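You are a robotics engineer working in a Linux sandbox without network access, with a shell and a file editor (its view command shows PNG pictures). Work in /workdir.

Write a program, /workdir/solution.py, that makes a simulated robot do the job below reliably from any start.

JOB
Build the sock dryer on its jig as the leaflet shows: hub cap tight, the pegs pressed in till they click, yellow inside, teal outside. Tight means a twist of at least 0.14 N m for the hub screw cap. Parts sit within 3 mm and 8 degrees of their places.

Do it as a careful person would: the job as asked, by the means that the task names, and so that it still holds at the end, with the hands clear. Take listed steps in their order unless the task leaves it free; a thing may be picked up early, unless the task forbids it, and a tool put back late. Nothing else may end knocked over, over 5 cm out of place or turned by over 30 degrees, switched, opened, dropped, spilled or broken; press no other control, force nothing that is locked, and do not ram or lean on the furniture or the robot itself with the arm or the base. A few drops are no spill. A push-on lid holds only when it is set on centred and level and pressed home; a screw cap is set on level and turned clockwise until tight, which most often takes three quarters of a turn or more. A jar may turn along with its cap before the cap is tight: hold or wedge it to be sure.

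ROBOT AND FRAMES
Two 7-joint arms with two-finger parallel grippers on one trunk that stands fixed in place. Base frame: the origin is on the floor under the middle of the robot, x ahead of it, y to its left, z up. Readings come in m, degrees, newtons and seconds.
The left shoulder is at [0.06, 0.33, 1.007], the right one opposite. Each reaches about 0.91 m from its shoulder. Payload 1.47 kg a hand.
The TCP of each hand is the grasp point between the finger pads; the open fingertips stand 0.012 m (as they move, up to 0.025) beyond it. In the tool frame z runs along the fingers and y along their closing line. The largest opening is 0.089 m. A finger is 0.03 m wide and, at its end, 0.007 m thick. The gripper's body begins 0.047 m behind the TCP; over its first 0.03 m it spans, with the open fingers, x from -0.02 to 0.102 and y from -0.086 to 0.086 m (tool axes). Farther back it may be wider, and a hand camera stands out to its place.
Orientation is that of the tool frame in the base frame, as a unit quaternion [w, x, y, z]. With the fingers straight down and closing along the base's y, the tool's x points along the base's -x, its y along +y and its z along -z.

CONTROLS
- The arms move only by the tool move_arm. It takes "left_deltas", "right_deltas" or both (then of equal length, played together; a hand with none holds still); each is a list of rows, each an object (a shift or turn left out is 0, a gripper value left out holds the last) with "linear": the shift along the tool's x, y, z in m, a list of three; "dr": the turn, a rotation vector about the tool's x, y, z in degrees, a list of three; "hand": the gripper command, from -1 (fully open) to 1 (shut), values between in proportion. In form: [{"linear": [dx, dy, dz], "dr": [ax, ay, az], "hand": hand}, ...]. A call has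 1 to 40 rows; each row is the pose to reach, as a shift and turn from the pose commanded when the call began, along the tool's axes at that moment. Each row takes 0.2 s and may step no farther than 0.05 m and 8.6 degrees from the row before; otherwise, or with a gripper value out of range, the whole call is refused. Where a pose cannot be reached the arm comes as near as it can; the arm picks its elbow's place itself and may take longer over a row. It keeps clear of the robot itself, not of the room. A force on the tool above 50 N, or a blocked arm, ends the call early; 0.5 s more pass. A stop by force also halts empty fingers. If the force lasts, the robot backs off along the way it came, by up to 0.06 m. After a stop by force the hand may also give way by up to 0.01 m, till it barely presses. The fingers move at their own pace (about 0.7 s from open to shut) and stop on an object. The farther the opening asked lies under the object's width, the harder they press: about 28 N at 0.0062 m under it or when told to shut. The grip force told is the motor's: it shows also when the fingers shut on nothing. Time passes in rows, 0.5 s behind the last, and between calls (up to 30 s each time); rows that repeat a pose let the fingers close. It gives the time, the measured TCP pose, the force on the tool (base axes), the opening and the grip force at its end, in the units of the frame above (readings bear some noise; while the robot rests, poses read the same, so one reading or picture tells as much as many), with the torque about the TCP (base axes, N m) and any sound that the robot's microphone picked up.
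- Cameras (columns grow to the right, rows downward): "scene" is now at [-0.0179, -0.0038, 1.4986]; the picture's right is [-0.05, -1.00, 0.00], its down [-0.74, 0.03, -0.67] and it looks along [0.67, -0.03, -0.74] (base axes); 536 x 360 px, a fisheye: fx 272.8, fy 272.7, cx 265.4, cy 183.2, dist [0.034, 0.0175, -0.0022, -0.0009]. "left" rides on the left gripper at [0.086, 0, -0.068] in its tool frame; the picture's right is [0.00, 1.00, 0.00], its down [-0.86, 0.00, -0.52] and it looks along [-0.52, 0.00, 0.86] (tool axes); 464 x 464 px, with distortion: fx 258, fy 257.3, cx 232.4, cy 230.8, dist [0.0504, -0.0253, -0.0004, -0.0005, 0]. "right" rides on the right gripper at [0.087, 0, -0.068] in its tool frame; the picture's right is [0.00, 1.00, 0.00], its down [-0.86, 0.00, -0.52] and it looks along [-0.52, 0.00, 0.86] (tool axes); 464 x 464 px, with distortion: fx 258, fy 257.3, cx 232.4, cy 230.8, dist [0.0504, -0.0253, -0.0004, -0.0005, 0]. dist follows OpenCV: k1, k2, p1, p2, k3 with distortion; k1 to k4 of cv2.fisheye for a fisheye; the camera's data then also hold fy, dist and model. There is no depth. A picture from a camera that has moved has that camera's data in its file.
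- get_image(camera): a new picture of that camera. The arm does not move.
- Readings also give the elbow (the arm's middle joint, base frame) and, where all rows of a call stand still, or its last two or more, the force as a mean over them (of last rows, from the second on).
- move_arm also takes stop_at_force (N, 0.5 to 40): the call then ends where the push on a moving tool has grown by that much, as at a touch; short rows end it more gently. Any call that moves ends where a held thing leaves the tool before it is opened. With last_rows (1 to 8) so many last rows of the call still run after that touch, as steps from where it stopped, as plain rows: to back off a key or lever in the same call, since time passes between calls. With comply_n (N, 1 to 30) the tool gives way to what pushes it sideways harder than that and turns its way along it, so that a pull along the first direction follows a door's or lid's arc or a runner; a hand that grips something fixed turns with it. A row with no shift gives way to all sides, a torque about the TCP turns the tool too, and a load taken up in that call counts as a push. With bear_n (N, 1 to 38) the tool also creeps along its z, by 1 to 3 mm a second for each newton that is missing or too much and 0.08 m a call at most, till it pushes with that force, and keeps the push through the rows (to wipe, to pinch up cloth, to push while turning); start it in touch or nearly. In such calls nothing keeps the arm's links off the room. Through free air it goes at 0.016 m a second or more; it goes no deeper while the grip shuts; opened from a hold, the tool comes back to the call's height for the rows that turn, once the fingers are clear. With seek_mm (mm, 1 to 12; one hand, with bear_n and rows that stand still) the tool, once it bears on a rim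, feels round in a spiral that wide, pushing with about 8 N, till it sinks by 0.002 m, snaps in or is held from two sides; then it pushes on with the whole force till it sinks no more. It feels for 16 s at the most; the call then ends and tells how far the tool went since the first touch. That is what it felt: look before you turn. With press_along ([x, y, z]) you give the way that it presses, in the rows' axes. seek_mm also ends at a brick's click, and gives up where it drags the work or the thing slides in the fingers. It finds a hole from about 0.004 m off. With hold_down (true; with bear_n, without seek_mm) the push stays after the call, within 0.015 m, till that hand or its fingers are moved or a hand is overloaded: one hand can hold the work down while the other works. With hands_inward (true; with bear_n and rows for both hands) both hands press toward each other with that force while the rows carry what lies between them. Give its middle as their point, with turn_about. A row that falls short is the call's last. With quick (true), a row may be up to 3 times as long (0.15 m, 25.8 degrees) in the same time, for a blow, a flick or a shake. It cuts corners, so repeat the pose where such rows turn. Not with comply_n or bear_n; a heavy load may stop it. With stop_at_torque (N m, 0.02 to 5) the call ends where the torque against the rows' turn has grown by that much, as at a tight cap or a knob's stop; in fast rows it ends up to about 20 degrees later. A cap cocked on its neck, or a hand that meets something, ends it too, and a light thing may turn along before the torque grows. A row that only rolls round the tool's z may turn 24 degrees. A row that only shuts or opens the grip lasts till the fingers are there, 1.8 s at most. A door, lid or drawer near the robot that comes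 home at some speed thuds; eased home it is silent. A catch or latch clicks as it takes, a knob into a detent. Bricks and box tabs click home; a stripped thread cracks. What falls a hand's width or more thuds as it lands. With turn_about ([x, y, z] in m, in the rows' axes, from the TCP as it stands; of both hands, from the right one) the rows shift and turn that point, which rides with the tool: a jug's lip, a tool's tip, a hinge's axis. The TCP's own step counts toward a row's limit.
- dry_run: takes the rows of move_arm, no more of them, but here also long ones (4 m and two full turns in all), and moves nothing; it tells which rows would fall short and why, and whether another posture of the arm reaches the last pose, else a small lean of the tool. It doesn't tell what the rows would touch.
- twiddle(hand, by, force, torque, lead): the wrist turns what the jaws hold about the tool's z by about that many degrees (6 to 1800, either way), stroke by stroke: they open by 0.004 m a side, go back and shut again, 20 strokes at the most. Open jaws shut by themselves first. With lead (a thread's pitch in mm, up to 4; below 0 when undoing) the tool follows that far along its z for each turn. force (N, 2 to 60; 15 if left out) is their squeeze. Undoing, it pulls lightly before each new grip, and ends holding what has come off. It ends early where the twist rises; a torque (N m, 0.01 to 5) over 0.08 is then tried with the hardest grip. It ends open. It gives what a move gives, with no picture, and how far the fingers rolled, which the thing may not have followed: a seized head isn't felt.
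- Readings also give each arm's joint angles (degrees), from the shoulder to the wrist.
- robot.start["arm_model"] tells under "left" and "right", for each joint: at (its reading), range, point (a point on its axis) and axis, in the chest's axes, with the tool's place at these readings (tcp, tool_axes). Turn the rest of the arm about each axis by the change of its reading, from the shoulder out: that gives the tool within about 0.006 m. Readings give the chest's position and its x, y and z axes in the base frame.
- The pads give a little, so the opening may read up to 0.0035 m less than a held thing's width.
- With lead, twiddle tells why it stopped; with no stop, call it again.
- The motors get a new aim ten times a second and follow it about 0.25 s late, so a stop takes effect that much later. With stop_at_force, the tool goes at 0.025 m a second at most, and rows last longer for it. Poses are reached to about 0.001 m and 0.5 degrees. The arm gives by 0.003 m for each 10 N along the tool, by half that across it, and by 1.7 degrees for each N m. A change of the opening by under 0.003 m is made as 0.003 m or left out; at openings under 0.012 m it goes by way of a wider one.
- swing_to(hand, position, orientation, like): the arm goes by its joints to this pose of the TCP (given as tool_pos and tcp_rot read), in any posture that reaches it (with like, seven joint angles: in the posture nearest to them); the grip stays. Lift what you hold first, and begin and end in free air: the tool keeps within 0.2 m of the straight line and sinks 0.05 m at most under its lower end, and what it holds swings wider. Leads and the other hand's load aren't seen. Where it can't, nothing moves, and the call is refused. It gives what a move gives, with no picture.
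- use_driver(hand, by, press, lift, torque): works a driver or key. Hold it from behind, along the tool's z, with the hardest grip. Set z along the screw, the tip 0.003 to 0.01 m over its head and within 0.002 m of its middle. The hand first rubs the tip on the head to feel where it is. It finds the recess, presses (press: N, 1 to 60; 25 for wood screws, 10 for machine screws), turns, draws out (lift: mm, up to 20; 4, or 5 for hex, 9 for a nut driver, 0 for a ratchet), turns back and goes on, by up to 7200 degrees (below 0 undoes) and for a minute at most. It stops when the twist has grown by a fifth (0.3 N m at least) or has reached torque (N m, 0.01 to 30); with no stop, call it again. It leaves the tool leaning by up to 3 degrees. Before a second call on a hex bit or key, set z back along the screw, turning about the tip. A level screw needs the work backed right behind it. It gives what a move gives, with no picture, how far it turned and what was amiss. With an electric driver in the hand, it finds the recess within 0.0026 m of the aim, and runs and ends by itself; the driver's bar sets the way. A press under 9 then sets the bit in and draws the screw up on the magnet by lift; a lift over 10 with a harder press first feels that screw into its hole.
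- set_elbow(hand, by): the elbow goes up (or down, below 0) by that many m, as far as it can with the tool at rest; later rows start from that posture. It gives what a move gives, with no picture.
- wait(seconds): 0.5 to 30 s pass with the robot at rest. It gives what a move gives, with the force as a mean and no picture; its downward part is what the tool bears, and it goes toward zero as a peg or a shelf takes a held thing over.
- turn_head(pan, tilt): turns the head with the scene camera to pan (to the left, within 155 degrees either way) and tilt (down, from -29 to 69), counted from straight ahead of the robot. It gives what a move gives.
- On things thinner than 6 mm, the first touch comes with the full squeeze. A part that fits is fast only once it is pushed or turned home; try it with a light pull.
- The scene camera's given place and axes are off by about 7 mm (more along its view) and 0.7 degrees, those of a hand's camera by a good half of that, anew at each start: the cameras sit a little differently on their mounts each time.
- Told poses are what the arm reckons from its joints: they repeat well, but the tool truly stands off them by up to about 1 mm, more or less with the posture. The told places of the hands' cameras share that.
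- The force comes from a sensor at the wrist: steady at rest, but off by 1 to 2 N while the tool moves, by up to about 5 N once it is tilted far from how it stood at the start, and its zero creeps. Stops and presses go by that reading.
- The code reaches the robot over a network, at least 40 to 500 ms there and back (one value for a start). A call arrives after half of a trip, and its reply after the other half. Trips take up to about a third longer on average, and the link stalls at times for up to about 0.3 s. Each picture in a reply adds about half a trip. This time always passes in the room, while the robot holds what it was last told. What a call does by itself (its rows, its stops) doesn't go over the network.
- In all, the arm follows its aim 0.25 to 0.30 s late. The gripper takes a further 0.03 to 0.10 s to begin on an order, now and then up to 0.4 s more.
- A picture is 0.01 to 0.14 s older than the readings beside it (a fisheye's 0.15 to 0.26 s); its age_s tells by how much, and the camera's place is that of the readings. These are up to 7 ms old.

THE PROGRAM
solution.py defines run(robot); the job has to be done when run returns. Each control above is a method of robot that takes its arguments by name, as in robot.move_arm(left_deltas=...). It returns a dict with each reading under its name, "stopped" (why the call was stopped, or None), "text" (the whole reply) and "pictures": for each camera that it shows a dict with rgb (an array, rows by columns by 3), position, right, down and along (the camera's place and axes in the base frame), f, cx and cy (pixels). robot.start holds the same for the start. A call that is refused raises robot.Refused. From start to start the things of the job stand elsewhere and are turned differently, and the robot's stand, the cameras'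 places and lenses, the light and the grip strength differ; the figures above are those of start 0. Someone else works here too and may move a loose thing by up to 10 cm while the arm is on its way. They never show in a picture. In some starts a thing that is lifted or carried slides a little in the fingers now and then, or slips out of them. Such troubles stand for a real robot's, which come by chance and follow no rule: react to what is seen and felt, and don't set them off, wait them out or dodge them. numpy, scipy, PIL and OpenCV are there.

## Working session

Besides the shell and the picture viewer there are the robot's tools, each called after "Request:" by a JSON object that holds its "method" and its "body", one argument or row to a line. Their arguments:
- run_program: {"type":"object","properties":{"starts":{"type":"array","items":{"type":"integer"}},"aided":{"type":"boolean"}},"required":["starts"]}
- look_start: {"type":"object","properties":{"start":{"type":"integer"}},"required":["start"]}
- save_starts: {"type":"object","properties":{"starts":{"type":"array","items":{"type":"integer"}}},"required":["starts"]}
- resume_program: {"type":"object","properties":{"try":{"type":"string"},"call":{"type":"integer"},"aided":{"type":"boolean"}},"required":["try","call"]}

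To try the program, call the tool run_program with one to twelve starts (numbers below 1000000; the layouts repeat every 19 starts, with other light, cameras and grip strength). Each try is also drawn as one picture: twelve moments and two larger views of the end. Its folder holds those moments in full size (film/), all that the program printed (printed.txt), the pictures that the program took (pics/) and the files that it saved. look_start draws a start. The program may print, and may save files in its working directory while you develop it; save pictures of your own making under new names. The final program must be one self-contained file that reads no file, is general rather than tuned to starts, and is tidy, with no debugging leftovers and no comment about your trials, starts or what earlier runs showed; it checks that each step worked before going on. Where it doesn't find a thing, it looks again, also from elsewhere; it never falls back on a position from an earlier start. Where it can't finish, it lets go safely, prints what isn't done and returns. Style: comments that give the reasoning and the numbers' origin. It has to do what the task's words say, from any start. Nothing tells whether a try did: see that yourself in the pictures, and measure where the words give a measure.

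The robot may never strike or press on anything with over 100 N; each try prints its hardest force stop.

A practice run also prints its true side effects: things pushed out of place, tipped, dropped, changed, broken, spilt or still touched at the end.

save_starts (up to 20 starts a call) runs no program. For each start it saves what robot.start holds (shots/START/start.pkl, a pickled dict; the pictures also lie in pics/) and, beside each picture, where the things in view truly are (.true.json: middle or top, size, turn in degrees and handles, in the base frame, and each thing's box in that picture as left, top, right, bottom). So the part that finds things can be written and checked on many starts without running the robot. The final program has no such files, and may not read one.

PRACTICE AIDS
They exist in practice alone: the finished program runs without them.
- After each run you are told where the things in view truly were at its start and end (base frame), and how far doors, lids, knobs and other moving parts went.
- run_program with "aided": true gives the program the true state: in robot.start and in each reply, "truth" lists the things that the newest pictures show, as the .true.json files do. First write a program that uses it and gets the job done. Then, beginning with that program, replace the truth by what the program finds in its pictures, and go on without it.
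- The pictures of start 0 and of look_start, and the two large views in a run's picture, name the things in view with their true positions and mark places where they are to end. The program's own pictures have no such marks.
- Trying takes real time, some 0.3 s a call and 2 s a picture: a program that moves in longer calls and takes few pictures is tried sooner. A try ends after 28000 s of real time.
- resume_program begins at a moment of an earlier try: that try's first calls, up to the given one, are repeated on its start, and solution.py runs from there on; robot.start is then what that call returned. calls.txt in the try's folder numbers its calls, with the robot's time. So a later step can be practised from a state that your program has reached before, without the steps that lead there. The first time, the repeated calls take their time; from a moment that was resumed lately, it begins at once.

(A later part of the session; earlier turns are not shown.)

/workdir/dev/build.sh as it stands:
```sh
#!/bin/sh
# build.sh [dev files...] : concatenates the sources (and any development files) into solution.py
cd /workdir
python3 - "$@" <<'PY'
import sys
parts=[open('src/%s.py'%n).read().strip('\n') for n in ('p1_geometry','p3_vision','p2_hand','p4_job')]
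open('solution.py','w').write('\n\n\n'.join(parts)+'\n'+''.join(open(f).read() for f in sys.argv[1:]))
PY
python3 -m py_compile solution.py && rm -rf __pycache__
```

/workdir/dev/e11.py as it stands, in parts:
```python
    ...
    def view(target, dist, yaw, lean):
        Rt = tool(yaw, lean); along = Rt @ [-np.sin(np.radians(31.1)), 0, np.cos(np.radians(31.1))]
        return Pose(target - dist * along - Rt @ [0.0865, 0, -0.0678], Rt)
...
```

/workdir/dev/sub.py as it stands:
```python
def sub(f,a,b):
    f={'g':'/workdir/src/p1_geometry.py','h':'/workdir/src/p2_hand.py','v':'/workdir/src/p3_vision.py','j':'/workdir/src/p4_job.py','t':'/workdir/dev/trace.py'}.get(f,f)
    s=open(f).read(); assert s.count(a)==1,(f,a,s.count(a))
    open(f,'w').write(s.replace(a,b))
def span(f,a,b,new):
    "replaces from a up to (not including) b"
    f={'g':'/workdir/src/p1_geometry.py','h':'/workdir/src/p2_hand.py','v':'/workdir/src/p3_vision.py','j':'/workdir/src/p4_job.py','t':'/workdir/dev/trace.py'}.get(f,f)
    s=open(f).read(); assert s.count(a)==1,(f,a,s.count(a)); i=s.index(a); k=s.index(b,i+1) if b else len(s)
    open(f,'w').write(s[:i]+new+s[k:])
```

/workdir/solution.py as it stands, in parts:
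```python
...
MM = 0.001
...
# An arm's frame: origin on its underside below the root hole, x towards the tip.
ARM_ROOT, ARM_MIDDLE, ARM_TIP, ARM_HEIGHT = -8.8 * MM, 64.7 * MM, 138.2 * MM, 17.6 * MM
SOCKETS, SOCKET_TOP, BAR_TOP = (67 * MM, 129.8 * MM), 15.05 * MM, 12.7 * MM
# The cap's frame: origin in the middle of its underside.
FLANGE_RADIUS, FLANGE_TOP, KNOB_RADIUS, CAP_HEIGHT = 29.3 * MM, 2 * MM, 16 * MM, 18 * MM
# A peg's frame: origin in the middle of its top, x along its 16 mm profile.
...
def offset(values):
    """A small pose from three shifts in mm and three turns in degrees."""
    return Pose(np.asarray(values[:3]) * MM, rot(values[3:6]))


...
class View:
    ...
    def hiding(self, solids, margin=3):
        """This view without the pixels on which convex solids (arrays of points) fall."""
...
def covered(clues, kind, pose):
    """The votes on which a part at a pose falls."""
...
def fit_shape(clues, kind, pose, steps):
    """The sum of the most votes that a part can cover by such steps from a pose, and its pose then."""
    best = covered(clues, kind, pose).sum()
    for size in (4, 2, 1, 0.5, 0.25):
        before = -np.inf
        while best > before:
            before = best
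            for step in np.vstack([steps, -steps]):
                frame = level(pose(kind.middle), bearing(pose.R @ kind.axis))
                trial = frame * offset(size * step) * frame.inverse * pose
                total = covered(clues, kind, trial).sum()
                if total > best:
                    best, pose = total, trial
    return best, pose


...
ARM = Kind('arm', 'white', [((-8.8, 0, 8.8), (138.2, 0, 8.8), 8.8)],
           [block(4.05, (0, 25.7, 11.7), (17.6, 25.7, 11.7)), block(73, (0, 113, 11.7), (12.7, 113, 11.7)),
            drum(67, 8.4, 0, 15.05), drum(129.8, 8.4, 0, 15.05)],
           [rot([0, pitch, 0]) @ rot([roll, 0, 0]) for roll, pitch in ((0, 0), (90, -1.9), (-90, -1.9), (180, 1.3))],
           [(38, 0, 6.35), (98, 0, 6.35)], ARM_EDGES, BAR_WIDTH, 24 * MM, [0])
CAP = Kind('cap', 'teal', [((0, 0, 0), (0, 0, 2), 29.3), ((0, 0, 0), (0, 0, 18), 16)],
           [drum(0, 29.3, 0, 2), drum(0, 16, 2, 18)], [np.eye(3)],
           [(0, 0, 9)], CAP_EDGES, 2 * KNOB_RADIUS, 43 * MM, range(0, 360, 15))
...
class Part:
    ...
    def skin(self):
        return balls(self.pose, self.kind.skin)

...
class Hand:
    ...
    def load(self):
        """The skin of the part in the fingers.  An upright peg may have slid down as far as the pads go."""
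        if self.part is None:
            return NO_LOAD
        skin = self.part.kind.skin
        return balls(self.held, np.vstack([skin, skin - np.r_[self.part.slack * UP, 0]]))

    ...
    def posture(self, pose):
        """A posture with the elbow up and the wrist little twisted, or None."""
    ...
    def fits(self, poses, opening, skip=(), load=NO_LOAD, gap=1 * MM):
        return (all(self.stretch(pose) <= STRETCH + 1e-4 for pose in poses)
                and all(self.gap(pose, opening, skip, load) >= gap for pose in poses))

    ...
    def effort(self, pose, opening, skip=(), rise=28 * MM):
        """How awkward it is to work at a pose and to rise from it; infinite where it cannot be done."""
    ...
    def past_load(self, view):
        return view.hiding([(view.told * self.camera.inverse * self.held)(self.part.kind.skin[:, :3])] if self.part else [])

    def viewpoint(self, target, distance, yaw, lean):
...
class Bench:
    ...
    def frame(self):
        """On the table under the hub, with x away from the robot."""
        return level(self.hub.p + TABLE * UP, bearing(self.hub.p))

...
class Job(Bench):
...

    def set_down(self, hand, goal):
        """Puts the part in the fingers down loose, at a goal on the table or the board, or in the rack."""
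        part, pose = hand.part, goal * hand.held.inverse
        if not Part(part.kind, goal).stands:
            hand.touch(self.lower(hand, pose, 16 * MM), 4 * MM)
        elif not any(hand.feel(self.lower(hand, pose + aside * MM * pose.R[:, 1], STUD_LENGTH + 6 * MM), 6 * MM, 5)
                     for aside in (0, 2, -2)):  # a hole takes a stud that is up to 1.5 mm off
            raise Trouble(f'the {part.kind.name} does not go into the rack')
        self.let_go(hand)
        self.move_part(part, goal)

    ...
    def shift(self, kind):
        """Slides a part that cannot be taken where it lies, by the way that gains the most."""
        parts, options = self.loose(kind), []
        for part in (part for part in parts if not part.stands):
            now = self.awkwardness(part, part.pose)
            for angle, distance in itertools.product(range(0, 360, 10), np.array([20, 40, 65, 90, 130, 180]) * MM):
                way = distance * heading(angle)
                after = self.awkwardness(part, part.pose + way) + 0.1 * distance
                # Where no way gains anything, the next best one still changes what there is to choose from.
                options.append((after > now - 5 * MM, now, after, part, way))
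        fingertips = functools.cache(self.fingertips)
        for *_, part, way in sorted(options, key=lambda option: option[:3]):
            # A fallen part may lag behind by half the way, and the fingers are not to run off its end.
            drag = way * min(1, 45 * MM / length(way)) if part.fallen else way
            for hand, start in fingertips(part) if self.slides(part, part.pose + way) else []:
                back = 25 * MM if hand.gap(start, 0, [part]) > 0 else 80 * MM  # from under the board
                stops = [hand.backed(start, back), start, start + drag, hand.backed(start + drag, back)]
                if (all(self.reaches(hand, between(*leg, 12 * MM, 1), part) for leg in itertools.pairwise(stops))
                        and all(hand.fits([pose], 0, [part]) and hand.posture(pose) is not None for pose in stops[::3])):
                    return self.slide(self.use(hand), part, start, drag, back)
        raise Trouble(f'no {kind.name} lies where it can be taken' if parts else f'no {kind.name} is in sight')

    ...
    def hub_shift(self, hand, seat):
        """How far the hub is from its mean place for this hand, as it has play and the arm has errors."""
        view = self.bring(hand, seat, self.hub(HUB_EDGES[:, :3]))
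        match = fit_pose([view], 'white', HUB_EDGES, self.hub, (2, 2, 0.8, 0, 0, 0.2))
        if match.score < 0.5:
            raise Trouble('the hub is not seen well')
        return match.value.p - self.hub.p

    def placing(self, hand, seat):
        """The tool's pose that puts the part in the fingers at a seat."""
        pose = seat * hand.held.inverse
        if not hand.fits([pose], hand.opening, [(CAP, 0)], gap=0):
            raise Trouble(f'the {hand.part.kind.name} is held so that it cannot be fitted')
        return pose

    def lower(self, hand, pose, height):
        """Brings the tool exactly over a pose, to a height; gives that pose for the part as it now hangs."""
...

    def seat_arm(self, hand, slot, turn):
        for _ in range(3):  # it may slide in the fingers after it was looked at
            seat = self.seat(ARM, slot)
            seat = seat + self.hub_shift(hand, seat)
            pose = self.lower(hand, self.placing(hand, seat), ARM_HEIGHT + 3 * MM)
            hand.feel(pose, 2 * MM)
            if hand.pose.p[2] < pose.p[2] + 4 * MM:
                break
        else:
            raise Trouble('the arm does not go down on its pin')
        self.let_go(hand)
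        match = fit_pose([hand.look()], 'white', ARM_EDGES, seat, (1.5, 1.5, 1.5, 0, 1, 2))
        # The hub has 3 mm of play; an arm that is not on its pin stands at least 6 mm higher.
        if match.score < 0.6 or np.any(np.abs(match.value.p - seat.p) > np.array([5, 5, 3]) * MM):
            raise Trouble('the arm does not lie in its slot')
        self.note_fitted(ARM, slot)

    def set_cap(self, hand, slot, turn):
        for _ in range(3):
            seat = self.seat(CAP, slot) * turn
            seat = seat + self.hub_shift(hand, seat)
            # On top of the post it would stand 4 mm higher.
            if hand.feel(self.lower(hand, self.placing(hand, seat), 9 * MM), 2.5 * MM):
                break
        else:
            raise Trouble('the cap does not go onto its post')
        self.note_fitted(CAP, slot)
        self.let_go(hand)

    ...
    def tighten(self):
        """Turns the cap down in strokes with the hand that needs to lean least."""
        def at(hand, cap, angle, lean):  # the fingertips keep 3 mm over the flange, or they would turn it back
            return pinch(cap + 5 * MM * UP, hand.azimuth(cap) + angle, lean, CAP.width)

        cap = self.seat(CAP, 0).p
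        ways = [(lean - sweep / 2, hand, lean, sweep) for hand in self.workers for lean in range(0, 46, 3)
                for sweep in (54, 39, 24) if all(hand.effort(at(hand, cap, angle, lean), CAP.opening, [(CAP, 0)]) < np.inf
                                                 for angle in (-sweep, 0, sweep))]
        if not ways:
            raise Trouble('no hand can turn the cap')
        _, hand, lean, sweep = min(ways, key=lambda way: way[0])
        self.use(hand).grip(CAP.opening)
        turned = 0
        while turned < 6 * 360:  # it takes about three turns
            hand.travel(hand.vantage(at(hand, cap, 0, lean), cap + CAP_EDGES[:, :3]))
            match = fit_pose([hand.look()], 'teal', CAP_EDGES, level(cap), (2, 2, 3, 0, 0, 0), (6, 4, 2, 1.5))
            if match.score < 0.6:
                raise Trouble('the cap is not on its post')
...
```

```bash
cd /workdir && python3 - <<'E'
exec(open('dev/sub.py').read())
sub('h','''        return view.hiding([(view.told * self.camera.inverse * self.held)(self.part.kind.skin[:, :3])] if self.part else [])
''','''        if self.part is None:
            return view
        return view.hiding([(view.told * self.camera.inverse * self.held)(self.part.kind.skin[:, :3])])
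''')
sub('j','''                        and all(hand.fits([pose], 0, [part]) and hand.posture(pose) is not None for pose in stops[::3])):
''','''                        and hand.fits(stops[::3], 0, [part])
                        and all(hand.posture(pose) is not None for pose in stops[::3])):
''')
sub('j','''        ways = [(lean - sweep / 2, hand, lean, sweep) for hand in self.workers for lean in range(0, 46, 3)
                for sweep in (54, 39, 24) if all(hand.effort(at(hand, cap, angle, lean), CAP.opening, [(CAP, 0)]) < np.inf
                                                 for angle in (-sweep, 0, sweep))]
''','''        ways = [(lean - sweep / 2, hand, lean, sweep)
                for hand, lean, sweep in itertools.product(self.workers, range(0, 46, 3), (54, 39, 24))
                if all(hand.effort(at(hand, cap, angle, lean), CAP.opening, [(CAP, 0)]) < np.inf
                       for angle in (-sweep, 0, sweep))]
''')
sub('j','''        """Turns the cap down in strokes with the hand that needs to lean least."""''',
'''        """Turns the cap down in strokes with the hand that needs to lean least.

        A stroke stops at 0.12 N m.  Small steps then go on to 0.19 N m: the 0.14 asked for, and a margin
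        for the wrist's sensor."""''')
sub('j','''            seat = self.seat(ARM, slot)
            seat = seat + self.hub_shift(hand, seat)
            pose = self.lower(hand, self.placing(hand, seat), ARM_HEIGHT''','''            seat = self.seat(ARM, slot) * turn
            seat = seat + self.hub_shift(hand, seat)
            pose = self.lower(hand, self.placing(hand, seat), ARM_HEIGHT''')
sub('g','ARM_ROOT, ARM_MIDDLE, ARM_TIP, ARM_HEIGHT = -8.8 * MM, 64.7 * MM, 138.2 * MM, 17.6 * MM','ARM_MIDDLE, ARM_HEIGHT = 64.7 * MM, 17.6 * MM')
sub('g','FLANGE_RADIUS, FLANGE_TOP, KNOB_RADIUS, CAP_HEIGHT = 29.3 * MM, 2 * MM, 16 * MM, 18 * MM','FLANGE_TOP, KNOB_RADIUS, CAP_HEIGHT = 2 * MM, 16 * MM, 18 * MM')
sub('v','''                trial = frame * offset(size * step) * frame.inverse * pose
                total = covered(clues, kind, trial).sum()
                if total > best:
                    best, pose = total, trial''','''                moved = frame * offset(size * step) * frame.inverse * pose
                total = covered(clues, kind, moved).sum()
                if total > best:
                    best, pose = total, moved''')
sub('j','''    def seat_arm(self, hand, slot, turn):
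''','''    def seat_arm(self, hand, slot, turn):
        """Sets an arm's root hole on its pin in the hub, and looks whether it lies right."""
''')
sub('j','''    def set_cap(self, hand, slot, turn):
''','''    def set_cap(self, hand, slot, turn):
        """Sets the cap level on the hub's post."""
''')
sub('j','''    def set_down(self, hand, goal):
        """Puts the part in the fingers down loose, at a goal on the table or the board, or in the rack."""
        part, pose = hand.part, goal * hand.held.inverse
''','''    def set_down(self, hand, goal):
        """Puts the part in the fingers down loose, at a goal on the table or the board, or in the rack."""
        part, pose = hand.part, goal * hand.held.inverse
''')
E
dev/build.sh; awk 'length>120{print FILENAME": "FNR}' solution.py; wc -l solution.py; grep -n "^def run" -A14 solution.py; grep -c "trace\|pickle" solution.py; grep -n "trace\|pickle" solution.py | cut -c1-100; cp solution.py dev/final_055.py
```

```text
2049 solution.py
2040:def run(robot):
2041-    job = Job(robot)
2042-    try:
2043-        job.build()
2044-    except Trouble as trouble:
2045-        print(f'Giving up, as {trouble}.')
2046-    finally:
2047-        job.withdraw()
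2048-        undone = job.undone()
2049-        print(f'Not done: {"; ".join(undone)}.' if undone else 'The sock dryer is built.')
3
1416:    def traces(self, views, kind, floor):
1424:        found = sorted(self.traces(views, kind, TABLE) + self.traces(views, kind, BOARD), key=l
1437:        near = [at for _, at in self.traces(views, kind, floor) if length(at - place) < 0.1] if
```

Request:
{"method": "run_program", "body": {
  "starts": [102,103,104,105,106,107,108,109,110,139]
}}

```text
start 102: the program ran to its end; ended at 1315 s after 861 calls; force stops 0; side effects: none; picture: runs/055_start102/film.png
truly, at the start (base frame, m): sock dryer arm middle [0.545, 0.257, 0.739], turned 98.0 degrees; sock dryer arm middle [0.591, 0.243, 0.739], turned 88.0 degrees; sock dryer arm middle [0.649, 0.382, 0.739], turned 93.0 degrees; sock dryer arm middle [0.705, 0.275, 0.739], turned 100.0 degrees; sock dryer arm middle [0.778, 0.293, 0.739], turned 89.0 degrees; sock dryer arm middle [0.87, 0.244, 0.739], turned 110.0 degrees; yellow sock peg middle [0.604, -0.228, 0.767], turned 0.0 degrees; teal sock peg middle [0.712, -0.228, 0.767], turned 0.0 degrees; yellow sock peg middle [0.604, -0.27, 0.767], turned 0.0 degrees; teal sock peg middle [0.712, -0.27, 0.767], turned 0.0 degrees; yellow sock peg middle [0.604, -0.312, 0.767], turned 0.0 degrees; teal sock peg middle [0.712, -0.312, 0.767], turned 0.0 degrees; yellow sock peg middle [0.658, -0.228, 0.767], turned 0.0 degrees; teal sock peg middle [0.766, -0.228, 0.767], turned 0.0 degrees; yellow sock peg middle [0.658, -0.27, 0.767], turned 0.0 degrees; teal sock peg middle [0.766, -0.27, 0.767], turned 0.0 degrees
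truly, at the end (base frame, m): sock dryer arm middle [0.71, -0.06, 0.817], turned -90.0 degrees; sock dryer arm middle [0.709, 0.119, 0.817], turned 90.0 degrees; sock dryer arm middle [0.787, 0.075, 0.817], turned 30.0 degrees; sock dryer arm middle [0.632, -0.016, 0.817], turned -150.0 degrees; sock dryer arm middle [0.787, -0.015, 0.817], turned -30.0 degrees; sock dryer arm middle [0.632, 0.075, 0.817], turned 150.0 degrees; yellow sock peg middle [0.789, 0.076, 0.846], turned 30.0 degrees; teal sock peg middle [0.844, 0.107, 0.846], turned 29.0 degrees; yellow sock peg middle [0.789, -0.016, 0.846], turned -32.0 degrees; teal sock peg middle [0.844, -0.047, 0.846], turned -31.0 degrees; yellow sock peg middle [0.709, 0.122, 0.846], turned 90.0 degrees; teal sock peg middle [0.709, 0.185, 0.846], turned 90.0 degrees; yellow sock peg middle [0.63, -0.017, 0.846], turned 31.0 degrees; teal sock peg middle [0.575, -0.049, 0.846], turned 30.0 degrees; yellow sock peg middle [0.63, 0.076, 0.846], turned -30.0 degrees; teal sock peg middle [0.575, 0.107, 0.846], turned -30.0 degrees
The sock dryer is built.

start 103: the program ran to its end; ended at 1156 s after 835 calls; force stops 0; side effects: none; picture: runs/055_start103/film.png
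truly, at the start (base frame, m): sock dryer arm middle [0.54, 0.24, 0.739], turned 93.0 degrees; sock dryer arm middle [0.59, 0.378, 0.739], turned 82.0 degrees; sock dryer arm middle [0.649, 0.372, 0.739], turned 87.0 degrees; sock dryer arm middle [0.716, 0.336, 0.739], turned 100.0 degrees; sock dryer arm middle [0.776, 0.304, 0.739], turned 83.0 degrees; sock dryer arm middle [0.911, 0.258, 0.739], turned 82.0 degrees; yellow sock peg middle [0.604, -0.228, 0.767], turned 0.0 degrees; teal sock peg middle [0.712, -0.228, 0.767], turned 0.0 degrees; yellow sock peg middle [0.604, -0.27, 0.767], turned 0.0 degrees; teal sock peg middle [0.712, -0.27, 0.767], turned 0.0 degrees; yellow sock peg middle [0.604, -0.312, 0.767], turned 0.0 degrees; teal sock peg middle [0.712, -0.312, 0.767], turned 0.0 degrees; yellow sock peg middle [0.658, -0.228, 0.767], turned 0.0 degrees; teal sock peg middle [0.766, -0.228, 0.767], turned 0.0 degrees; yellow sock peg middle [0.658, -0.27, 0.767], turned 0.0 degrees; teal sock peg middle [0.766, -0.27, 0.767], turned 0.0 degrees
truly, at the end (base frame, m): sock dryer arm middle [0.709, -0.06, 0.817], turned -90.0 degrees; sock dryer arm middle [0.787, 0.075, 0.817], turned 30.0 degrees; sock dryer arm middle [0.787, -0.014, 0.817], turned -29.0 degrees; sock dryer arm middle [0.709, 0.12, 0.817], turned 90.0 degrees; sock dryer arm middle [0.632, -0.015, 0.817], turned -150.0 degrees; sock dryer arm middle [0.632, 0.074, 0.817], turned 150.0 degrees; yellow sock peg middle [0.789, 0.076, 0.846], turned 30.0 degrees; teal sock peg middle [0.843, 0.108, 0.846], turned 30.0 degrees; yellow sock peg middle [0.789, -0.015, 0.846], turned -30.0 degrees; yellow sock peg middle [0.709, 0.122, 0.846], turned 89.0 degrees; teal sock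 peg middle [0.709, 0.185, 0.846], turned 89.0 degrees; yellow sock peg middle [0.63, -0.016, 0.846], turned 30.0 degrees; teal sock peg middle [0.576, -0.048, 0.846], turned 30.0 degrees; yellow sock peg middle [0.63, 0.076, 0.846], turned -29.0 degrees; teal sock peg middle [0.576, 0.107, 0.846], turned -30.0 degrees; yellow sock peg middle [0.709, -0.062, 0.846], turned 89.0 degrees
The sock dryer is built.

start 104: the program ran to its end; ended at 1326 s after 835 calls; force stops 0; side effects: none; picture: runs/055_start104/film.png
truly, at the start (base frame, m): sock dryer arm middle [0.568, 0.225, 0.739], turned 94.0 degrees; sock dryer arm middle [0.61, 0.316, 0.739], turned 92.0 degrees; sock dryer arm middle [0.674, 0.246, 0.739], turned 87.0 degrees; sock dryer arm middle [0.728, 0.359, 0.739], turned 91.0 degrees; sock dryer arm middle [0.771, 0.354, 0.739], turned 88.0 degrees; sock dryer arm middle [0.847, 0.323, 0.739], turned 116.0 degrees; yellow sock peg middle [0.604, -0.228, 0.767], turned 0.0 degrees; teal sock peg middle [0.712, -0.228, 0.767], turned 0.0 degrees; yellow sock peg middle [0.604, -0.27, 0.767], turned 0.0 degrees; teal sock peg middle [0.712, -0.27, 0.767], turned 0.0 degrees; yellow sock peg middle [0.604, -0.312, 0.767], turned 0.0 degrees; teal sock peg middle [0.712, -0.312, 0.767], turned 0.0 degrees; yellow sock peg middle [0.658, -0.228, 0.767], turned 0.0 degrees; teal sock peg middle [0.766, -0.228, 0.767], turned 0.0 degrees; yellow sock peg middle [0.658, -0.27, 0.767], turned 0.0 degrees; teal sock peg middle [0.766, -0.27, 0.767], turned 0.0 degrees
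truly, at the end (base frame, m): sock dryer arm middle [0.709, 0.12, 0.817], turned 91.0 degrees; sock dryer arm middle [0.71, -0.059, 0.817], turned -91.0 degrees; sock dryer arm middle [0.632, 0.075, 0.817], turned 150.0 degrees; sock dryer arm middle [0.788, 0.075, 0.817], turned 30.0 degrees; sock dryer arm middle [0.788, -0.014, 0.817], turned -30.0 degrees; sock dryer arm middle [0.633, -0.015, 0.817], turned -150.0 degrees; yellow sock peg middle [0.79, 0.076, 0.846], turned 30.0 degrees; teal sock peg middle [0.845, 0.107, 0.846], turned 29.0 degrees; yellow sock peg middle [0.79, -0.015, 0.846], turned -31.0 degrees; teal sock peg middle [0.844, -0.047, 0.846], turned -31.0 degrees; teal sock peg middle [0.709, 0.186, 0.846], turned 90.0 degrees; yellow sock peg middle [0.631, -0.016, 0.846], turned 31.0 degrees; teal sock peg middle [0.576, -0.048, 0.846], turned 30.0 degrees; yellow sock peg middle [0.63, 0.076, 0.846], turned -29.0 degrees; teal sock peg middle [0.575, 0.107, 0.846], turned -29.0 degrees; yellow sock peg middle [0.71, -0.062, 0.846], turned 90.0 degrees
The sock dryer is built.

start 105: the program ran to its end; ended at 1424 s after 849 calls; force stops 0; side effects: none; picture: runs/055_start105/film.png
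truly, at the start (base frame, m): sock dryer arm middle [0.509, 0.247, 0.739], turned 93.0 degrees; sock dryer arm middle [0.597, 0.318, 0.739], turned 81.0 degrees; sock dryer arm middle [0.662, 0.348, 0.739], turned 79.0 degrees; sock dryer arm middle [0.72, 0.311, 0.739], turned 88.0 degrees; sock dryer arm middle [0.765, 0.347, 0.739], turned 86.0 degrees; sock dryer arm middle [0.859, 0.297, 0.739], turned 89.0 degrees; yellow sock peg middle [0.604, -0.228, 0.767], turned 0.0 degrees; teal sock peg middle [0.712, -0.228, 0.767], turned 0.0 degrees; yellow sock peg middle [0.604, -0.27, 0.767], turned 0.0 degrees; teal sock peg middle [0.712, -0.27, 0.767], turned 0.0 degrees; yellow sock peg middle [0.604, -0.312, 0.767], turned 0.0 degrees; teal sock peg middle [0.712, -0.312, 0.767], turned 0.0 degrees; yellow sock peg middle [0.658, -0.228, 0.767], turned 0.0 degrees; teal sock peg middle [0.766, -0.228, 0.767], turned 0.0 degrees; yellow sock peg middle [0.658, -0.27, 0.767], turned 0.0 degrees; teal sock peg middle [0.766, -0.27, 0.767], turned 0.0 degrees
truly, at the end (base frame, m): sock dryer arm middle [0.71, -0.058, 0.817], turned -91.0 degrees; sock dryer arm middle [0.789, 0.076, 0.817], turned 29.0 degrees; sock dryer arm middle [0.788, -0.014, 0.817], turned -31.0 degrees; sock dryer arm middle [0.71, 0.121, 0.817], turned 91.0 degrees; sock dryer arm middle [0.633, -0.014, 0.817], turned -150.0 degrees; sock dryer arm middle [0.633, 0.076, 0.817], turned 151.0 degrees; yellow sock peg middle [0.791, 0.077, 0.846], turned 30.0 degrees; teal sock peg middle [0.846, 0.108, 0.846], turned 29.0 degrees; yellow sock peg middle [0.79, -0.015, 0.846], turned -31.0 degrees; teal sock peg middle [0.844, -0.047, 0.846], turned -31.0 degrees; yellow sock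 peg middle [0.71, 0.123, 0.846], turned 91.0 degrees; teal sock peg middle [0.709, 0.187, 0.846], turned 91.0 degrees; yellow sock peg middle [0.631, -0.016, 0.846], turned 30.0 degrees; teal sock peg middle [0.576, -0.047, 0.846], turned 30.0 degrees; yellow sock peg middle [0.631, 0.077, 0.846], turned -28.0 degrees; teal sock peg middle [0.576, 0.108, 0.846], turned -29.0 degrees
The sock dryer is built.

start 106: the program ran to its end; ended at 1320 s after 833 calls; force stops 0; side effects: none; picture: runs/055_start106/film.png
truly, at the start (base frame, m): sock dryer arm middle [0.54, 0.319, 0.739], turned 65.0 degrees; sock dryer arm middle [0.622, 0.315, 0.739], turned 98.0 degrees; sock dryer arm middle [0.677, 0.375, 0.739], turned 92.0 degrees; sock dryer arm middle [0.716, 0.369, 0.739], turned 93.0 degrees; sock dryer arm middle [0.773, 0.353, 0.739], turned 97.0 degrees; sock dryer arm middle [0.833, 0.372, 0.739], turned 99.0 degrees; yellow sock peg middle [0.604, -0.228, 0.767], turned 0.0 degrees; teal sock peg middle [0.712, -0.228, 0.767], turned 0.0 degrees; yellow sock peg middle [0.604, -0.27, 0.767], turned 0.0 degrees; teal sock peg middle [0.712, -0.27, 0.767], turned 0.0 degrees; yellow sock peg middle [0.604, -0.312, 0.767], turned 0.0 degrees; teal sock peg middle [0.712, -0.312, 0.767], turned 0.0 degrees; yellow sock peg middle [0.658, -0.228, 0.767], turned 0.0 degrees; teal sock peg middle [0.766, -0.228, 0.767], turned 0.0 degrees; yellow sock peg middle [0.658, -0.27, 0.767], turned 0.0 degrees; teal sock peg middle [0.766, -0.27, 0.767], turned 0.0 degrees
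truly, at the end (base frame, m): sock dryer arm middle [0.709, -0.061, 0.817], turned -90.0 degrees; sock dryer arm middle [0.787, 0.074, 0.817], turned 30.0 degrees; sock dryer arm middle [0.787, -0.016, 0.817], turned -30.0 degrees; sock dryer arm middle [0.709, 0.119, 0.817], turned 90.0 degrees; sock dryer arm middle [0.631, -0.015, 0.817], turned -150.0 degrees; sock dryer arm middle [0.632, 0.074, 0.817], turned 150.0 degrees; yellow sock peg middle [0.79, 0.075, 0.846], turned 30.0 degrees; teal sock peg middle [0.844, 0.106, 0.846], turned 30.0 degrees; yellow sock peg middle [0.789, -0.017, 0.846], turned -31.0 degrees; teal sock peg middle [0.843, -0.049, 0.846], turned -32.0 degrees; yellow sock peg middle [0.709, 0.121, 0.846], turned 91.0 degrees; teal sock peg middle [0.709, 0.184, 0.846], turned 90.0 degrees; yellow sock peg middle [0.63, -0.016, 0.846], turned 31.0 degrees; teal sock peg middle [0.575, -0.048, 0.846], turned 31.0 degrees; yellow sock peg middle [0.63, 0.075, 0.846], turned -29.0 degrees; teal sock peg middle [0.575, 0.107, 0.846], turned -29.0 degrees
The sock dryer is built.

start 107: the program ran to its end; ended at 1403 s after 864 calls; force stops 0; side effects: none; picture: runs/055_start107/film.png
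truly, at the start (base frame, m): sock dryer arm middle [0.529, 0.213, 0.739], turned 110.0 degrees; sock dryer arm middle [0.595, 0.379, 0.739], turned 89.0 degrees; sock dryer arm middle [0.659, 0.294, 0.739], turned 97.0 degrees; sock dryer arm middle [0.712, 0.371, 0.739], turned 92.0 degrees; sock dryer arm middle [0.753, 0.307, 0.739], turned 86.0 degrees; sock dryer arm middle [0.892, 0.311, 0.739], turned 88.0 degrees; yellow sock peg middle [0.604, -0.228, 0.767], turned 0.0 degrees; teal sock peg middle [0.712, -0.228, 0.767], turned 0.0 degrees; yellow sock peg middle [0.604, -0.27, 0.767], turned 0.0 degrees; teal sock peg middle [0.712, -0.27, 0.767], turned 0.0 degrees; yellow sock peg middle [0.604, -0.312, 0.767], turned 0.0 degrees; teal sock peg middle [0.712, -0.312, 0.767], turned 0.0 degrees; yellow sock peg middle [0.658, -0.228, 0.767], turned 0.0 degrees; teal sock peg middle [0.766, -0.228, 0.767], turned 0.0 degrees; yellow sock peg middle [0.658, -0.27, 0.767], turned 0.0 degrees; teal sock peg middle [0.766, -0.27, 0.767], turned 0.0 degrees
truly, at the end (base frame, m): sock dryer arm middle [0.71, 0.119, 0.817], turned 90.0 degrees; sock dryer arm middle [0.71, -0.06, 0.817], turned -90.0 degrees; sock dryer arm middle [0.632, -0.015, 0.817], turned -150.0 degrees; sock dryer arm middle [0.787, 0.074, 0.817], turned 30.0 degrees; sock dryer arm middle [0.632, 0.074, 0.817], turned 150.0 degrees; sock dryer arm middle [0.787, -0.015, 0.817], turned -30.0 degrees; yellow sock peg middle [0.789, 0.075, 0.846], turned 30.0 degrees; teal sock peg middle [0.844, 0.106, 0.846], turned 29.0 degrees; yellow sock peg middle [0.789, -0.017, 0.846], turned -30.0 degrees; teal sock peg middle [0.844, -0.048, 0.846], turned -31.0 degrees; yellow sock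 peg middle [0.71, 0.122, 0.846], turned 92.0 degrees; teal sock peg middle [0.71, 0.185, 0.846], turned 89.0 degrees; yellow sock peg middle [0.631, -0.016, 0.846], turned 30.0 degrees; teal sock peg middle [0.576, -0.048, 0.846], turned 30.0 degrees; yellow sock peg middle [0.63, 0.076, 0.846], turned -30.0 degrees; teal sock peg middle [0.575, 0.107, 0.846], turned -30.0 degrees
Looking again, as the right hand fell short.
The sock dryer is built.

start 108: the program ran to its end; ended at 1429 s after 848 calls; force stops 0; side effects: none; picture: runs/055_start108/film.png
truly, at the start (base frame, m): sock dryer arm middle [0.53, 0.351, 0.739], turned 96.0 degrees; sock dryer arm middle [0.62, 0.365, 0.739], turned 98.0 degrees; sock dryer arm middle [0.668, 0.367, 0.739], turned 86.0 degrees; sock dryer arm middle [0.724, 0.369, 0.739], turned 90.0 degrees; sock dryer arm middle [0.776, 0.336, 0.739], turned 90.0 degrees; sock dryer arm middle [0.896, 0.335, 0.739], turned 114.0 degrees; yellow sock peg middle [0.604, -0.228, 0.767], turned 0.0 degrees; teal sock peg middle [0.712, -0.228, 0.767], turned 0.0 degrees; yellow sock peg middle [0.604, -0.27, 0.767], turned 0.0 degrees; teal sock peg middle [0.712, -0.27, 0.767], turned 0.0 degrees; yellow sock peg middle [0.604, -0.312, 0.767], turned 0.0 degrees; teal sock peg middle [0.712, -0.312, 0.767], turned 0.0 degrees; yellow sock peg middle [0.658, -0.228, 0.767], turned 0.0 degrees; teal sock peg middle [0.766, -0.228, 0.767], turned 0.0 degrees; yellow sock peg middle [0.658, -0.27, 0.767], turned 0.0 degrees; teal sock peg middle [0.766, -0.27, 0.767], turned 0.0 degrees
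truly, at the end (base frame, m): sock dryer arm middle [0.71, -0.059, 0.817], turned -90.0 degrees; sock dryer arm middle [0.787, 0.075, 0.817], turned 29.0 degrees; sock dryer arm middle [0.787, -0.014, 0.817], turned -30.0 degrees; sock dryer arm middle [0.709, 0.12, 0.817], turned 90.0 degrees; sock dryer arm middle [0.632, -0.015, 0.817], turned -150.0 degrees; sock dryer arm middle [0.632, 0.075, 0.817], turned 150.0 degrees; yellow sock peg middle [0.789, 0.076, 0.846], turned 29.0 degrees; teal sock peg middle [0.845, 0.107, 0.846], turned 29.0 degrees; yellow sock peg middle [0.789, -0.015, 0.846], turned -31.0 degrees; teal sock peg middle [0.844, -0.047, 0.846], turned -31.0 degrees; yellow sock peg middle [0.709, 0.123, 0.846], turned 90.0 degrees; teal sock peg middle [0.709, 0.186, 0.846], turned 90.0 degrees; yellow sock peg middle [0.63, -0.016, 0.846], turned 31.0 degrees; teal sock peg middle [0.575, -0.048, 0.846], turned 30.0 degrees; yellow sock peg middle [0.63, 0.076, 0.846], turned -29.0 degrees; teal sock peg middle [0.575, 0.107, 0.846], turned -29.0 degrees
The sock dryer is built.

start 109: the program ran to its end; ended at 1490 s after 943 calls; force stops 0; side effects: none; picture: runs/055_start109/film.png
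truly, at the start (base frame, m): sock dryer arm middle [0.546, 0.2, 0.739], turned 97.0 degrees; sock dryer arm middle [0.594, 0.366, 0.739], turned 99.0 degrees; sock dryer arm middle [0.668, 0.281, 0.739], turned 89.0 degrees; sock dryer arm middle [0.714, 0.323, 0.739], turned 90.0 degrees; sock dryer arm middle [0.779, 0.266, 0.739], turned 86.0 degrees; sock dryer arm middle [0.855, 0.29, 0.739], turned 84.0 degrees; yellow sock peg middle [0.604, -0.228, 0.767], turned 0.0 degrees; teal sock peg middle [0.712, -0.228, 0.767], turned 0.0 degrees; yellow sock peg middle [0.604, -0.27, 0.767], turned 0.0 degrees; teal sock peg middle [0.712, -0.27, 0.767], turned 0.0 degrees; yellow sock peg middle [0.604, -0.312, 0.767], turned 0.0 degrees; teal sock peg middle [0.712, -0.312, 0.767], turned 0.0 degrees; yellow sock peg middle [0.658, -0.228, 0.767], turned 0.0 degrees; teal sock peg middle [0.766, -0.228, 0.767], turned 0.0 degrees; yellow sock peg middle [0.658, -0.27, 0.767], turned 0.0 degrees; teal sock peg middle [0.766, -0.27, 0.767], turned 0.0 degrees
truly, at the end (base frame, m): sock dryer arm middle [0.709, 0.12, 0.817], turned 91.0 degrees; sock dryer arm middle [0.71, -0.059, 0.817], turned -90.0 degrees; sock dryer arm middle [0.633, -0.014, 0.817], turned -150.0 degrees; sock dryer arm middle [0.788, 0.076, 0.817], turned 30.0 degrees; sock dryer arm middle [0.788, -0.014, 0.817], turned -31.0 degrees; sock dryer arm middle [0.633, 0.075, 0.817], turned 151.0 degrees; yellow sock peg middle [0.79, 0.077, 0.846], turned 30.0 degrees; teal sock peg middle [0.845, 0.108, 0.846], turned 29.0 degrees; teal sock peg middle [0.844, -0.048, 0.846], turned -31.0 degrees; yellow sock peg middle [0.79, -0.015, 0.846], turned -31.0 degrees; teal sock peg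 middle [0.708, 0.186, 0.846], turned 91.0 degrees; yellow sock peg middle [0.631, -0.015, 0.846], turned 30.0 degrees; teal sock peg middle [0.577, -0.047, 0.846], turned 30.0 degrees; yellow sock peg middle [0.631, 0.076, 0.846], turned -28.0 degrees; teal sock peg middle [0.576, 0.107, 0.846], turned -29.0 degrees; yellow sock peg middle [0.71, -0.061, 0.846], turned 89.0 degrees
Looking again, as the arm is not where it was.
Looking again, as the right hand was stopped on its way.
The sock dryer is built.

start 110: the program ran to its end; ended at 1424 s after 871 calls; force stops 0; side effects: none; picture: runs/055_start110/film.png
truly, at the start (base frame, m): sock dryer arm middle [0.519, 0.296, 0.739], turned 83.0 degrees; sock dryer arm middle [0.614, 0.36, 0.739], turned 83.0 degrees; sock dryer arm middle [0.663, 0.255, 0.739], turned 89.0 degrees; sock dryer arm middle [0.717, 0.365, 0.739], turned 99.0 degrees; sock dryer arm middle [0.774, 0.281, 0.739], turned 85.0 degrees; sock dryer arm middle [0.898, 0.257, 0.739], turned 77.0 degrees; yellow sock peg middle [0.604, -0.228, 0.767], turned 0.0 degrees; teal sock peg middle [0.712, -0.228, 0.767], turned 0.0 degrees; yellow sock peg middle [0.604, -0.27, 0.767], turned 0.0 degrees; teal sock peg middle [0.712, -0.27, 0.767], turned 0.0 degrees; yellow sock peg middle [0.604, -0.312, 0.767], turned 0.0 degrees; teal sock peg middle [0.712, -0.312, 0.767], turned 0.0 degrees; yellow sock peg middle [0.658, -0.228, 0.767], turned 0.0 degrees; teal sock peg middle [0.766, -0.228, 0.767], turned 0.0 degrees; yellow sock peg middle [0.658, -0.27, 0.767], turned 0.0 degrees; teal sock peg middle [0.766, -0.27, 0.767], turned 0.0 degrees
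truly, at the end (base frame, m): sock dryer arm middle [0.71, -0.059, 0.817], turned -90.0 degrees; sock dryer arm middle [0.788, 0.076, 0.817], turned 30.0 degrees; sock dryer arm middle [0.632, -0.014, 0.817], turned -150.0 degrees; sock dryer arm middle [0.788, -0.014, 0.817], turned -30.0 degrees; sock dryer arm middle [0.71, 0.12, 0.817], turned 91.0 degrees; sock dryer arm middle [0.632, 0.075, 0.817], turned 151.0 degrees; yellow sock peg middle [0.79, 0.077, 0.846], turned 29.0 degrees; teal sock peg middle [0.845, 0.108, 0.846], turned 30.0 degrees; yellow sock peg middle [0.79, -0.015, 0.846], turned -32.0 degrees; teal sock peg middle [0.844, -0.047, 0.846], turned -31.0 degrees; yellow sock peg middle [0.71, 0.123, 0.846], turned 91.0 degrees; yellow sock peg middle [0.63, -0.015, 0.846], turned 31.0 degrees; teal sock peg middle [0.575, -0.047, 0.846], turned 30.0 degrees; yellow sock peg middle [0.63, 0.076, 0.846], turned -29.0 degrees; teal sock peg middle [0.575, 0.107, 0.846], turned -29.0 degrees; yellow sock peg middle [0.71, -0.061, 0.846], turned 90.0 degrees
The sock dryer is built.

start 139: the program ran to its end; ended at 1443 s after 978 calls; force stops 0; side effects: none; picture: runs/055_start139/film.png
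truly, at the start (base frame, m): sock dryer arm middle [0.232, 0.65, 0.739], turned 136.0 degrees; sock dryer arm middle [0.286, 0.663, 0.739], turned 130.0 degrees; sock dryer arm middle [0.267, 0.752, 0.739], turned 135.0 degrees; sock dryer arm middle [0.364, 0.722, 0.739], turned 140.0 degrees; sock dryer arm middle [0.475, 0.791, 0.739], turned 139.0 degrees; yellow sock peg middle [0.588, 0.266, 0.767], turned 45.0 degrees; teal sock peg middle [0.665, 0.343, 0.767], turned 45.0 degrees; yellow sock peg middle [0.618, 0.236, 0.767], turned 45.0 degrees; teal sock peg middle [0.694, 0.313, 0.767], turned 45.0 degrees; yellow sock peg middle [0.648, 0.207, 0.767], turned 45.0 degrees; teal sock peg middle [0.724, 0.283, 0.767], turned 45.0 degrees; yellow sock peg middle [0.626, 0.304, 0.767], turned 45.0 degrees; teal sock peg middle [0.703, 0.381, 0.767], turned 45.0 degrees; yellow sock peg middle [0.656, 0.275, 0.767], turned 45.0 degrees; teal sock peg middle [0.732, 0.351, 0.767], turned 45.0 degrees; yellow sock peg middle [0.686, 0.245, 0.767], turned 45.0 degrees
truly, at the end (base frame, m): sock dryer arm middle [0.458, 0.437, 0.817], turned -105.0 degrees; sock dryer arm middle [0.418, 0.587, 0.817], turned 135.0 degrees; sock dryer arm middle [0.395, 0.5, 0.817], turned -165.0 degrees; sock dryer arm middle [0.545, 0.46, 0.817], turned -45.0 degrees; sock dryer arm middle [0.567, 0.547, 0.817], turned 15.0 degrees; sock dryer arm middle [0.504, 0.611, 0.817], turned 76.0 degrees; yellow sock peg middle [0.416, 0.588, 0.846], turned -44.0 degrees; teal sock peg middle [0.371, 0.633, 0.846], turned -44.0 degrees; yellow sock peg middle [0.457, 0.435, 0.846], turned -105.0 degrees; teal sock peg middle [0.441, 0.374, 0.846], turned 74.0 degrees; yellow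 sock peg middle [0.393, 0.5, 0.846], turned 17.0 degrees; teal sock peg middle [0.52, 0.674, 0.846], turned 76.0 degrees; yellow sock peg middle [0.546, 0.458, 0.846], turned -46.0 degrees; teal sock peg middle [0.59, 0.414, 0.846], turned -46.0 degrees; yellow sock peg middle [0.504, 0.613, 0.846], turned 75.0 degrees; teal sock peg middle [0.332, 0.483, 0.846], turned 16.0 degrees
Looking again, as the fingers missed the cap.
Looking again, as the left hand has no clear way to its goal.
Looking again, as the left hand has no clear way to its goal.
Looking again, as the left hand has no clear way to its goal.
Looking again, as the left hand was stopped in a swing.
The sock dryer is built.
```

```bash
cd /workdir; cmp solution.py dev/final_055.py && echo same; wc -l solution.py; for s in 107 109 139; do echo "=== $s"; cat runs/055_start$s/printed.txt; ls runs/055_start$s; wc -l runs/055_start$s/calls.txt; done; head -c 1500 runs/055_start139/calls.txt
```

```text
same
2049 solution.py
=== 107
Looking again, as the right hand fell short.
The sock dryer is built.
calls.txt
film
film.png
pics
printed.txt
solution.py
864 runs/055_start107/calls.txt
=== 109
Looking again, as the arm is not where it was.
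Looking again, as the right hand was stopped on its way.
The sock dryer is built.
calls.txt
film
film.png
pics
printed.txt
solution.py
943 runs/055_start109/calls.txt
=== 139
Looking again, as the fingers missed the cap.
Looking again, as the left hand has no clear way to its goal.
Looking again, as the left hand has no clear way to its goal.
Looking again, as the left hand has no clear way to its goal.
Looking again, as the left hand was stopped in a swing.
The sock dryer is built.
calls.txt
film
film.png
pics
printed.txt
solution.py
978 runs/055_start139/calls.txt
1 0.1 s get_image
2 0.3 s get_image
3 4.2 s swing_to
4 5.0 s move_arm
5 7.2 s swing_to
6 9.5 s swing_to
7 10.4 s move_arm
8 11.6 s turn_head
9 12.7 s wait
10 12.8 s get_image
11 15.0 s swing_to
12 15.9 s move_arm
13 17.0 s wait
14 17.1 s get_image
15 19.1 s swing_to
16 20.0 s move_arm
17 21.1 s wait
18 21.2 s get_image
19 24.1 s swing_to
20 24.9 s move_arm
21 26.1 s wait
22 26.2 s get_image
23 29.4 s swing_to
24 32.3 s swing_to
25 33.2 s move_arm
26 34.3 s wait
27 34.4 s get_image
28 37.6 s swing_to
29 38.5 s move_arm
30 39.6 s wait
31 39.7 s get_image
32 41.9 s swing_to
33 42.7 s move_arm
34 44.3 s swing_to
35 45.7 s swing_to
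36 47.1 s swing_to
37 48.6 s swing_to
38 49.4 s move_arm
39 50.5 s wait
40 50.6 s get_image
41 51.7 s move_arm
42 52.8 s wait
43 52.9 s get_image
44 54.8 s swing_to
45 56.3 s swing_to
46 58.5 s swing_to
47 60.1 s swing_to
48 61.8 s move_arm
49 64.0 s swing_to
50 64.9 s move_arm
51 66.0 s wait
52 66.2 s get_image
53 67.8 s swing_to
54 68.7 s move_arm
55 69.8 s wait
56 69.9 s get_image
57 71.2 s swing_to
58 72.0 s move_arm
59 73.1 s wait
60 73.2 s get_image
61 76.0 s swing_to
62 76.8 s move_arm
63 78.0 s wait
64 78.1 s get_image
65 79.8 s swing_to
66 80.7 s move_arm
67 81.8 s wait
68 81.9 s get_image
69 83.5 s swing_to
70 84.4 s move_arm
71 85.5 s wait
72 85.6 s get_image
73 101.4 s move_arm
74 103.3 s swing_to
75 104.2 s move_arm
76 105.3 s wait
77 105.4 s get_image
78 106.5 s move_arm
79 108.3 s move_arm
80 109.6 s move_arm
81 111.5 s move_arm
82 112.6 
```

```bash
cd /workdir; for d in runs/055_start*; do echo "== $d: $(grep -ciE 'thud' $d/calls.txt) thud, $(grep -ciE 'left the|leaves|slip' $d/calls.txt) slip"; cat $d/printed.txt; done
```

```text
== runs/055_start102: 0 thud, 0 slip
The sock dryer is built.
== runs/055_start103: 0 thud, 0 slip
The sock dryer is built.
== runs/055_start104: 0 thud, 0 slip
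The sock dryer is built.
== runs/055_start105: 0 thud, 0 slip
The sock dryer is built.
== runs/055_start106: 0 thud, 0 slip
The sock dryer is built.
== runs/055_start107: 0 thud, 0 slip
Looking again, as the right hand fell short.
The sock dryer is built.
== runs/055_start108: 0 thud, 0 slip
The sock dryer is built.
== runs/055_start109: 0 thud, 0 slip
Looking again, as the arm is not where it was.
Looking again, as the right hand was stopped on its way.
The sock dryer is built.
== runs/055_start110: 0 thud, 0 slip
The sock dryer is built.
== runs/055_start139: 0 thud, 0 slip
Looking again, as the fingers missed the cap.
Looking again, as the left hand has no clear way to its goal.
Looking again, as the left hand has no clear way to its goal.
Looking again, as the left hand has no clear way to its goal.
Looking again, as the left hand was stopped in a swing.
The sock dryer is built.
```

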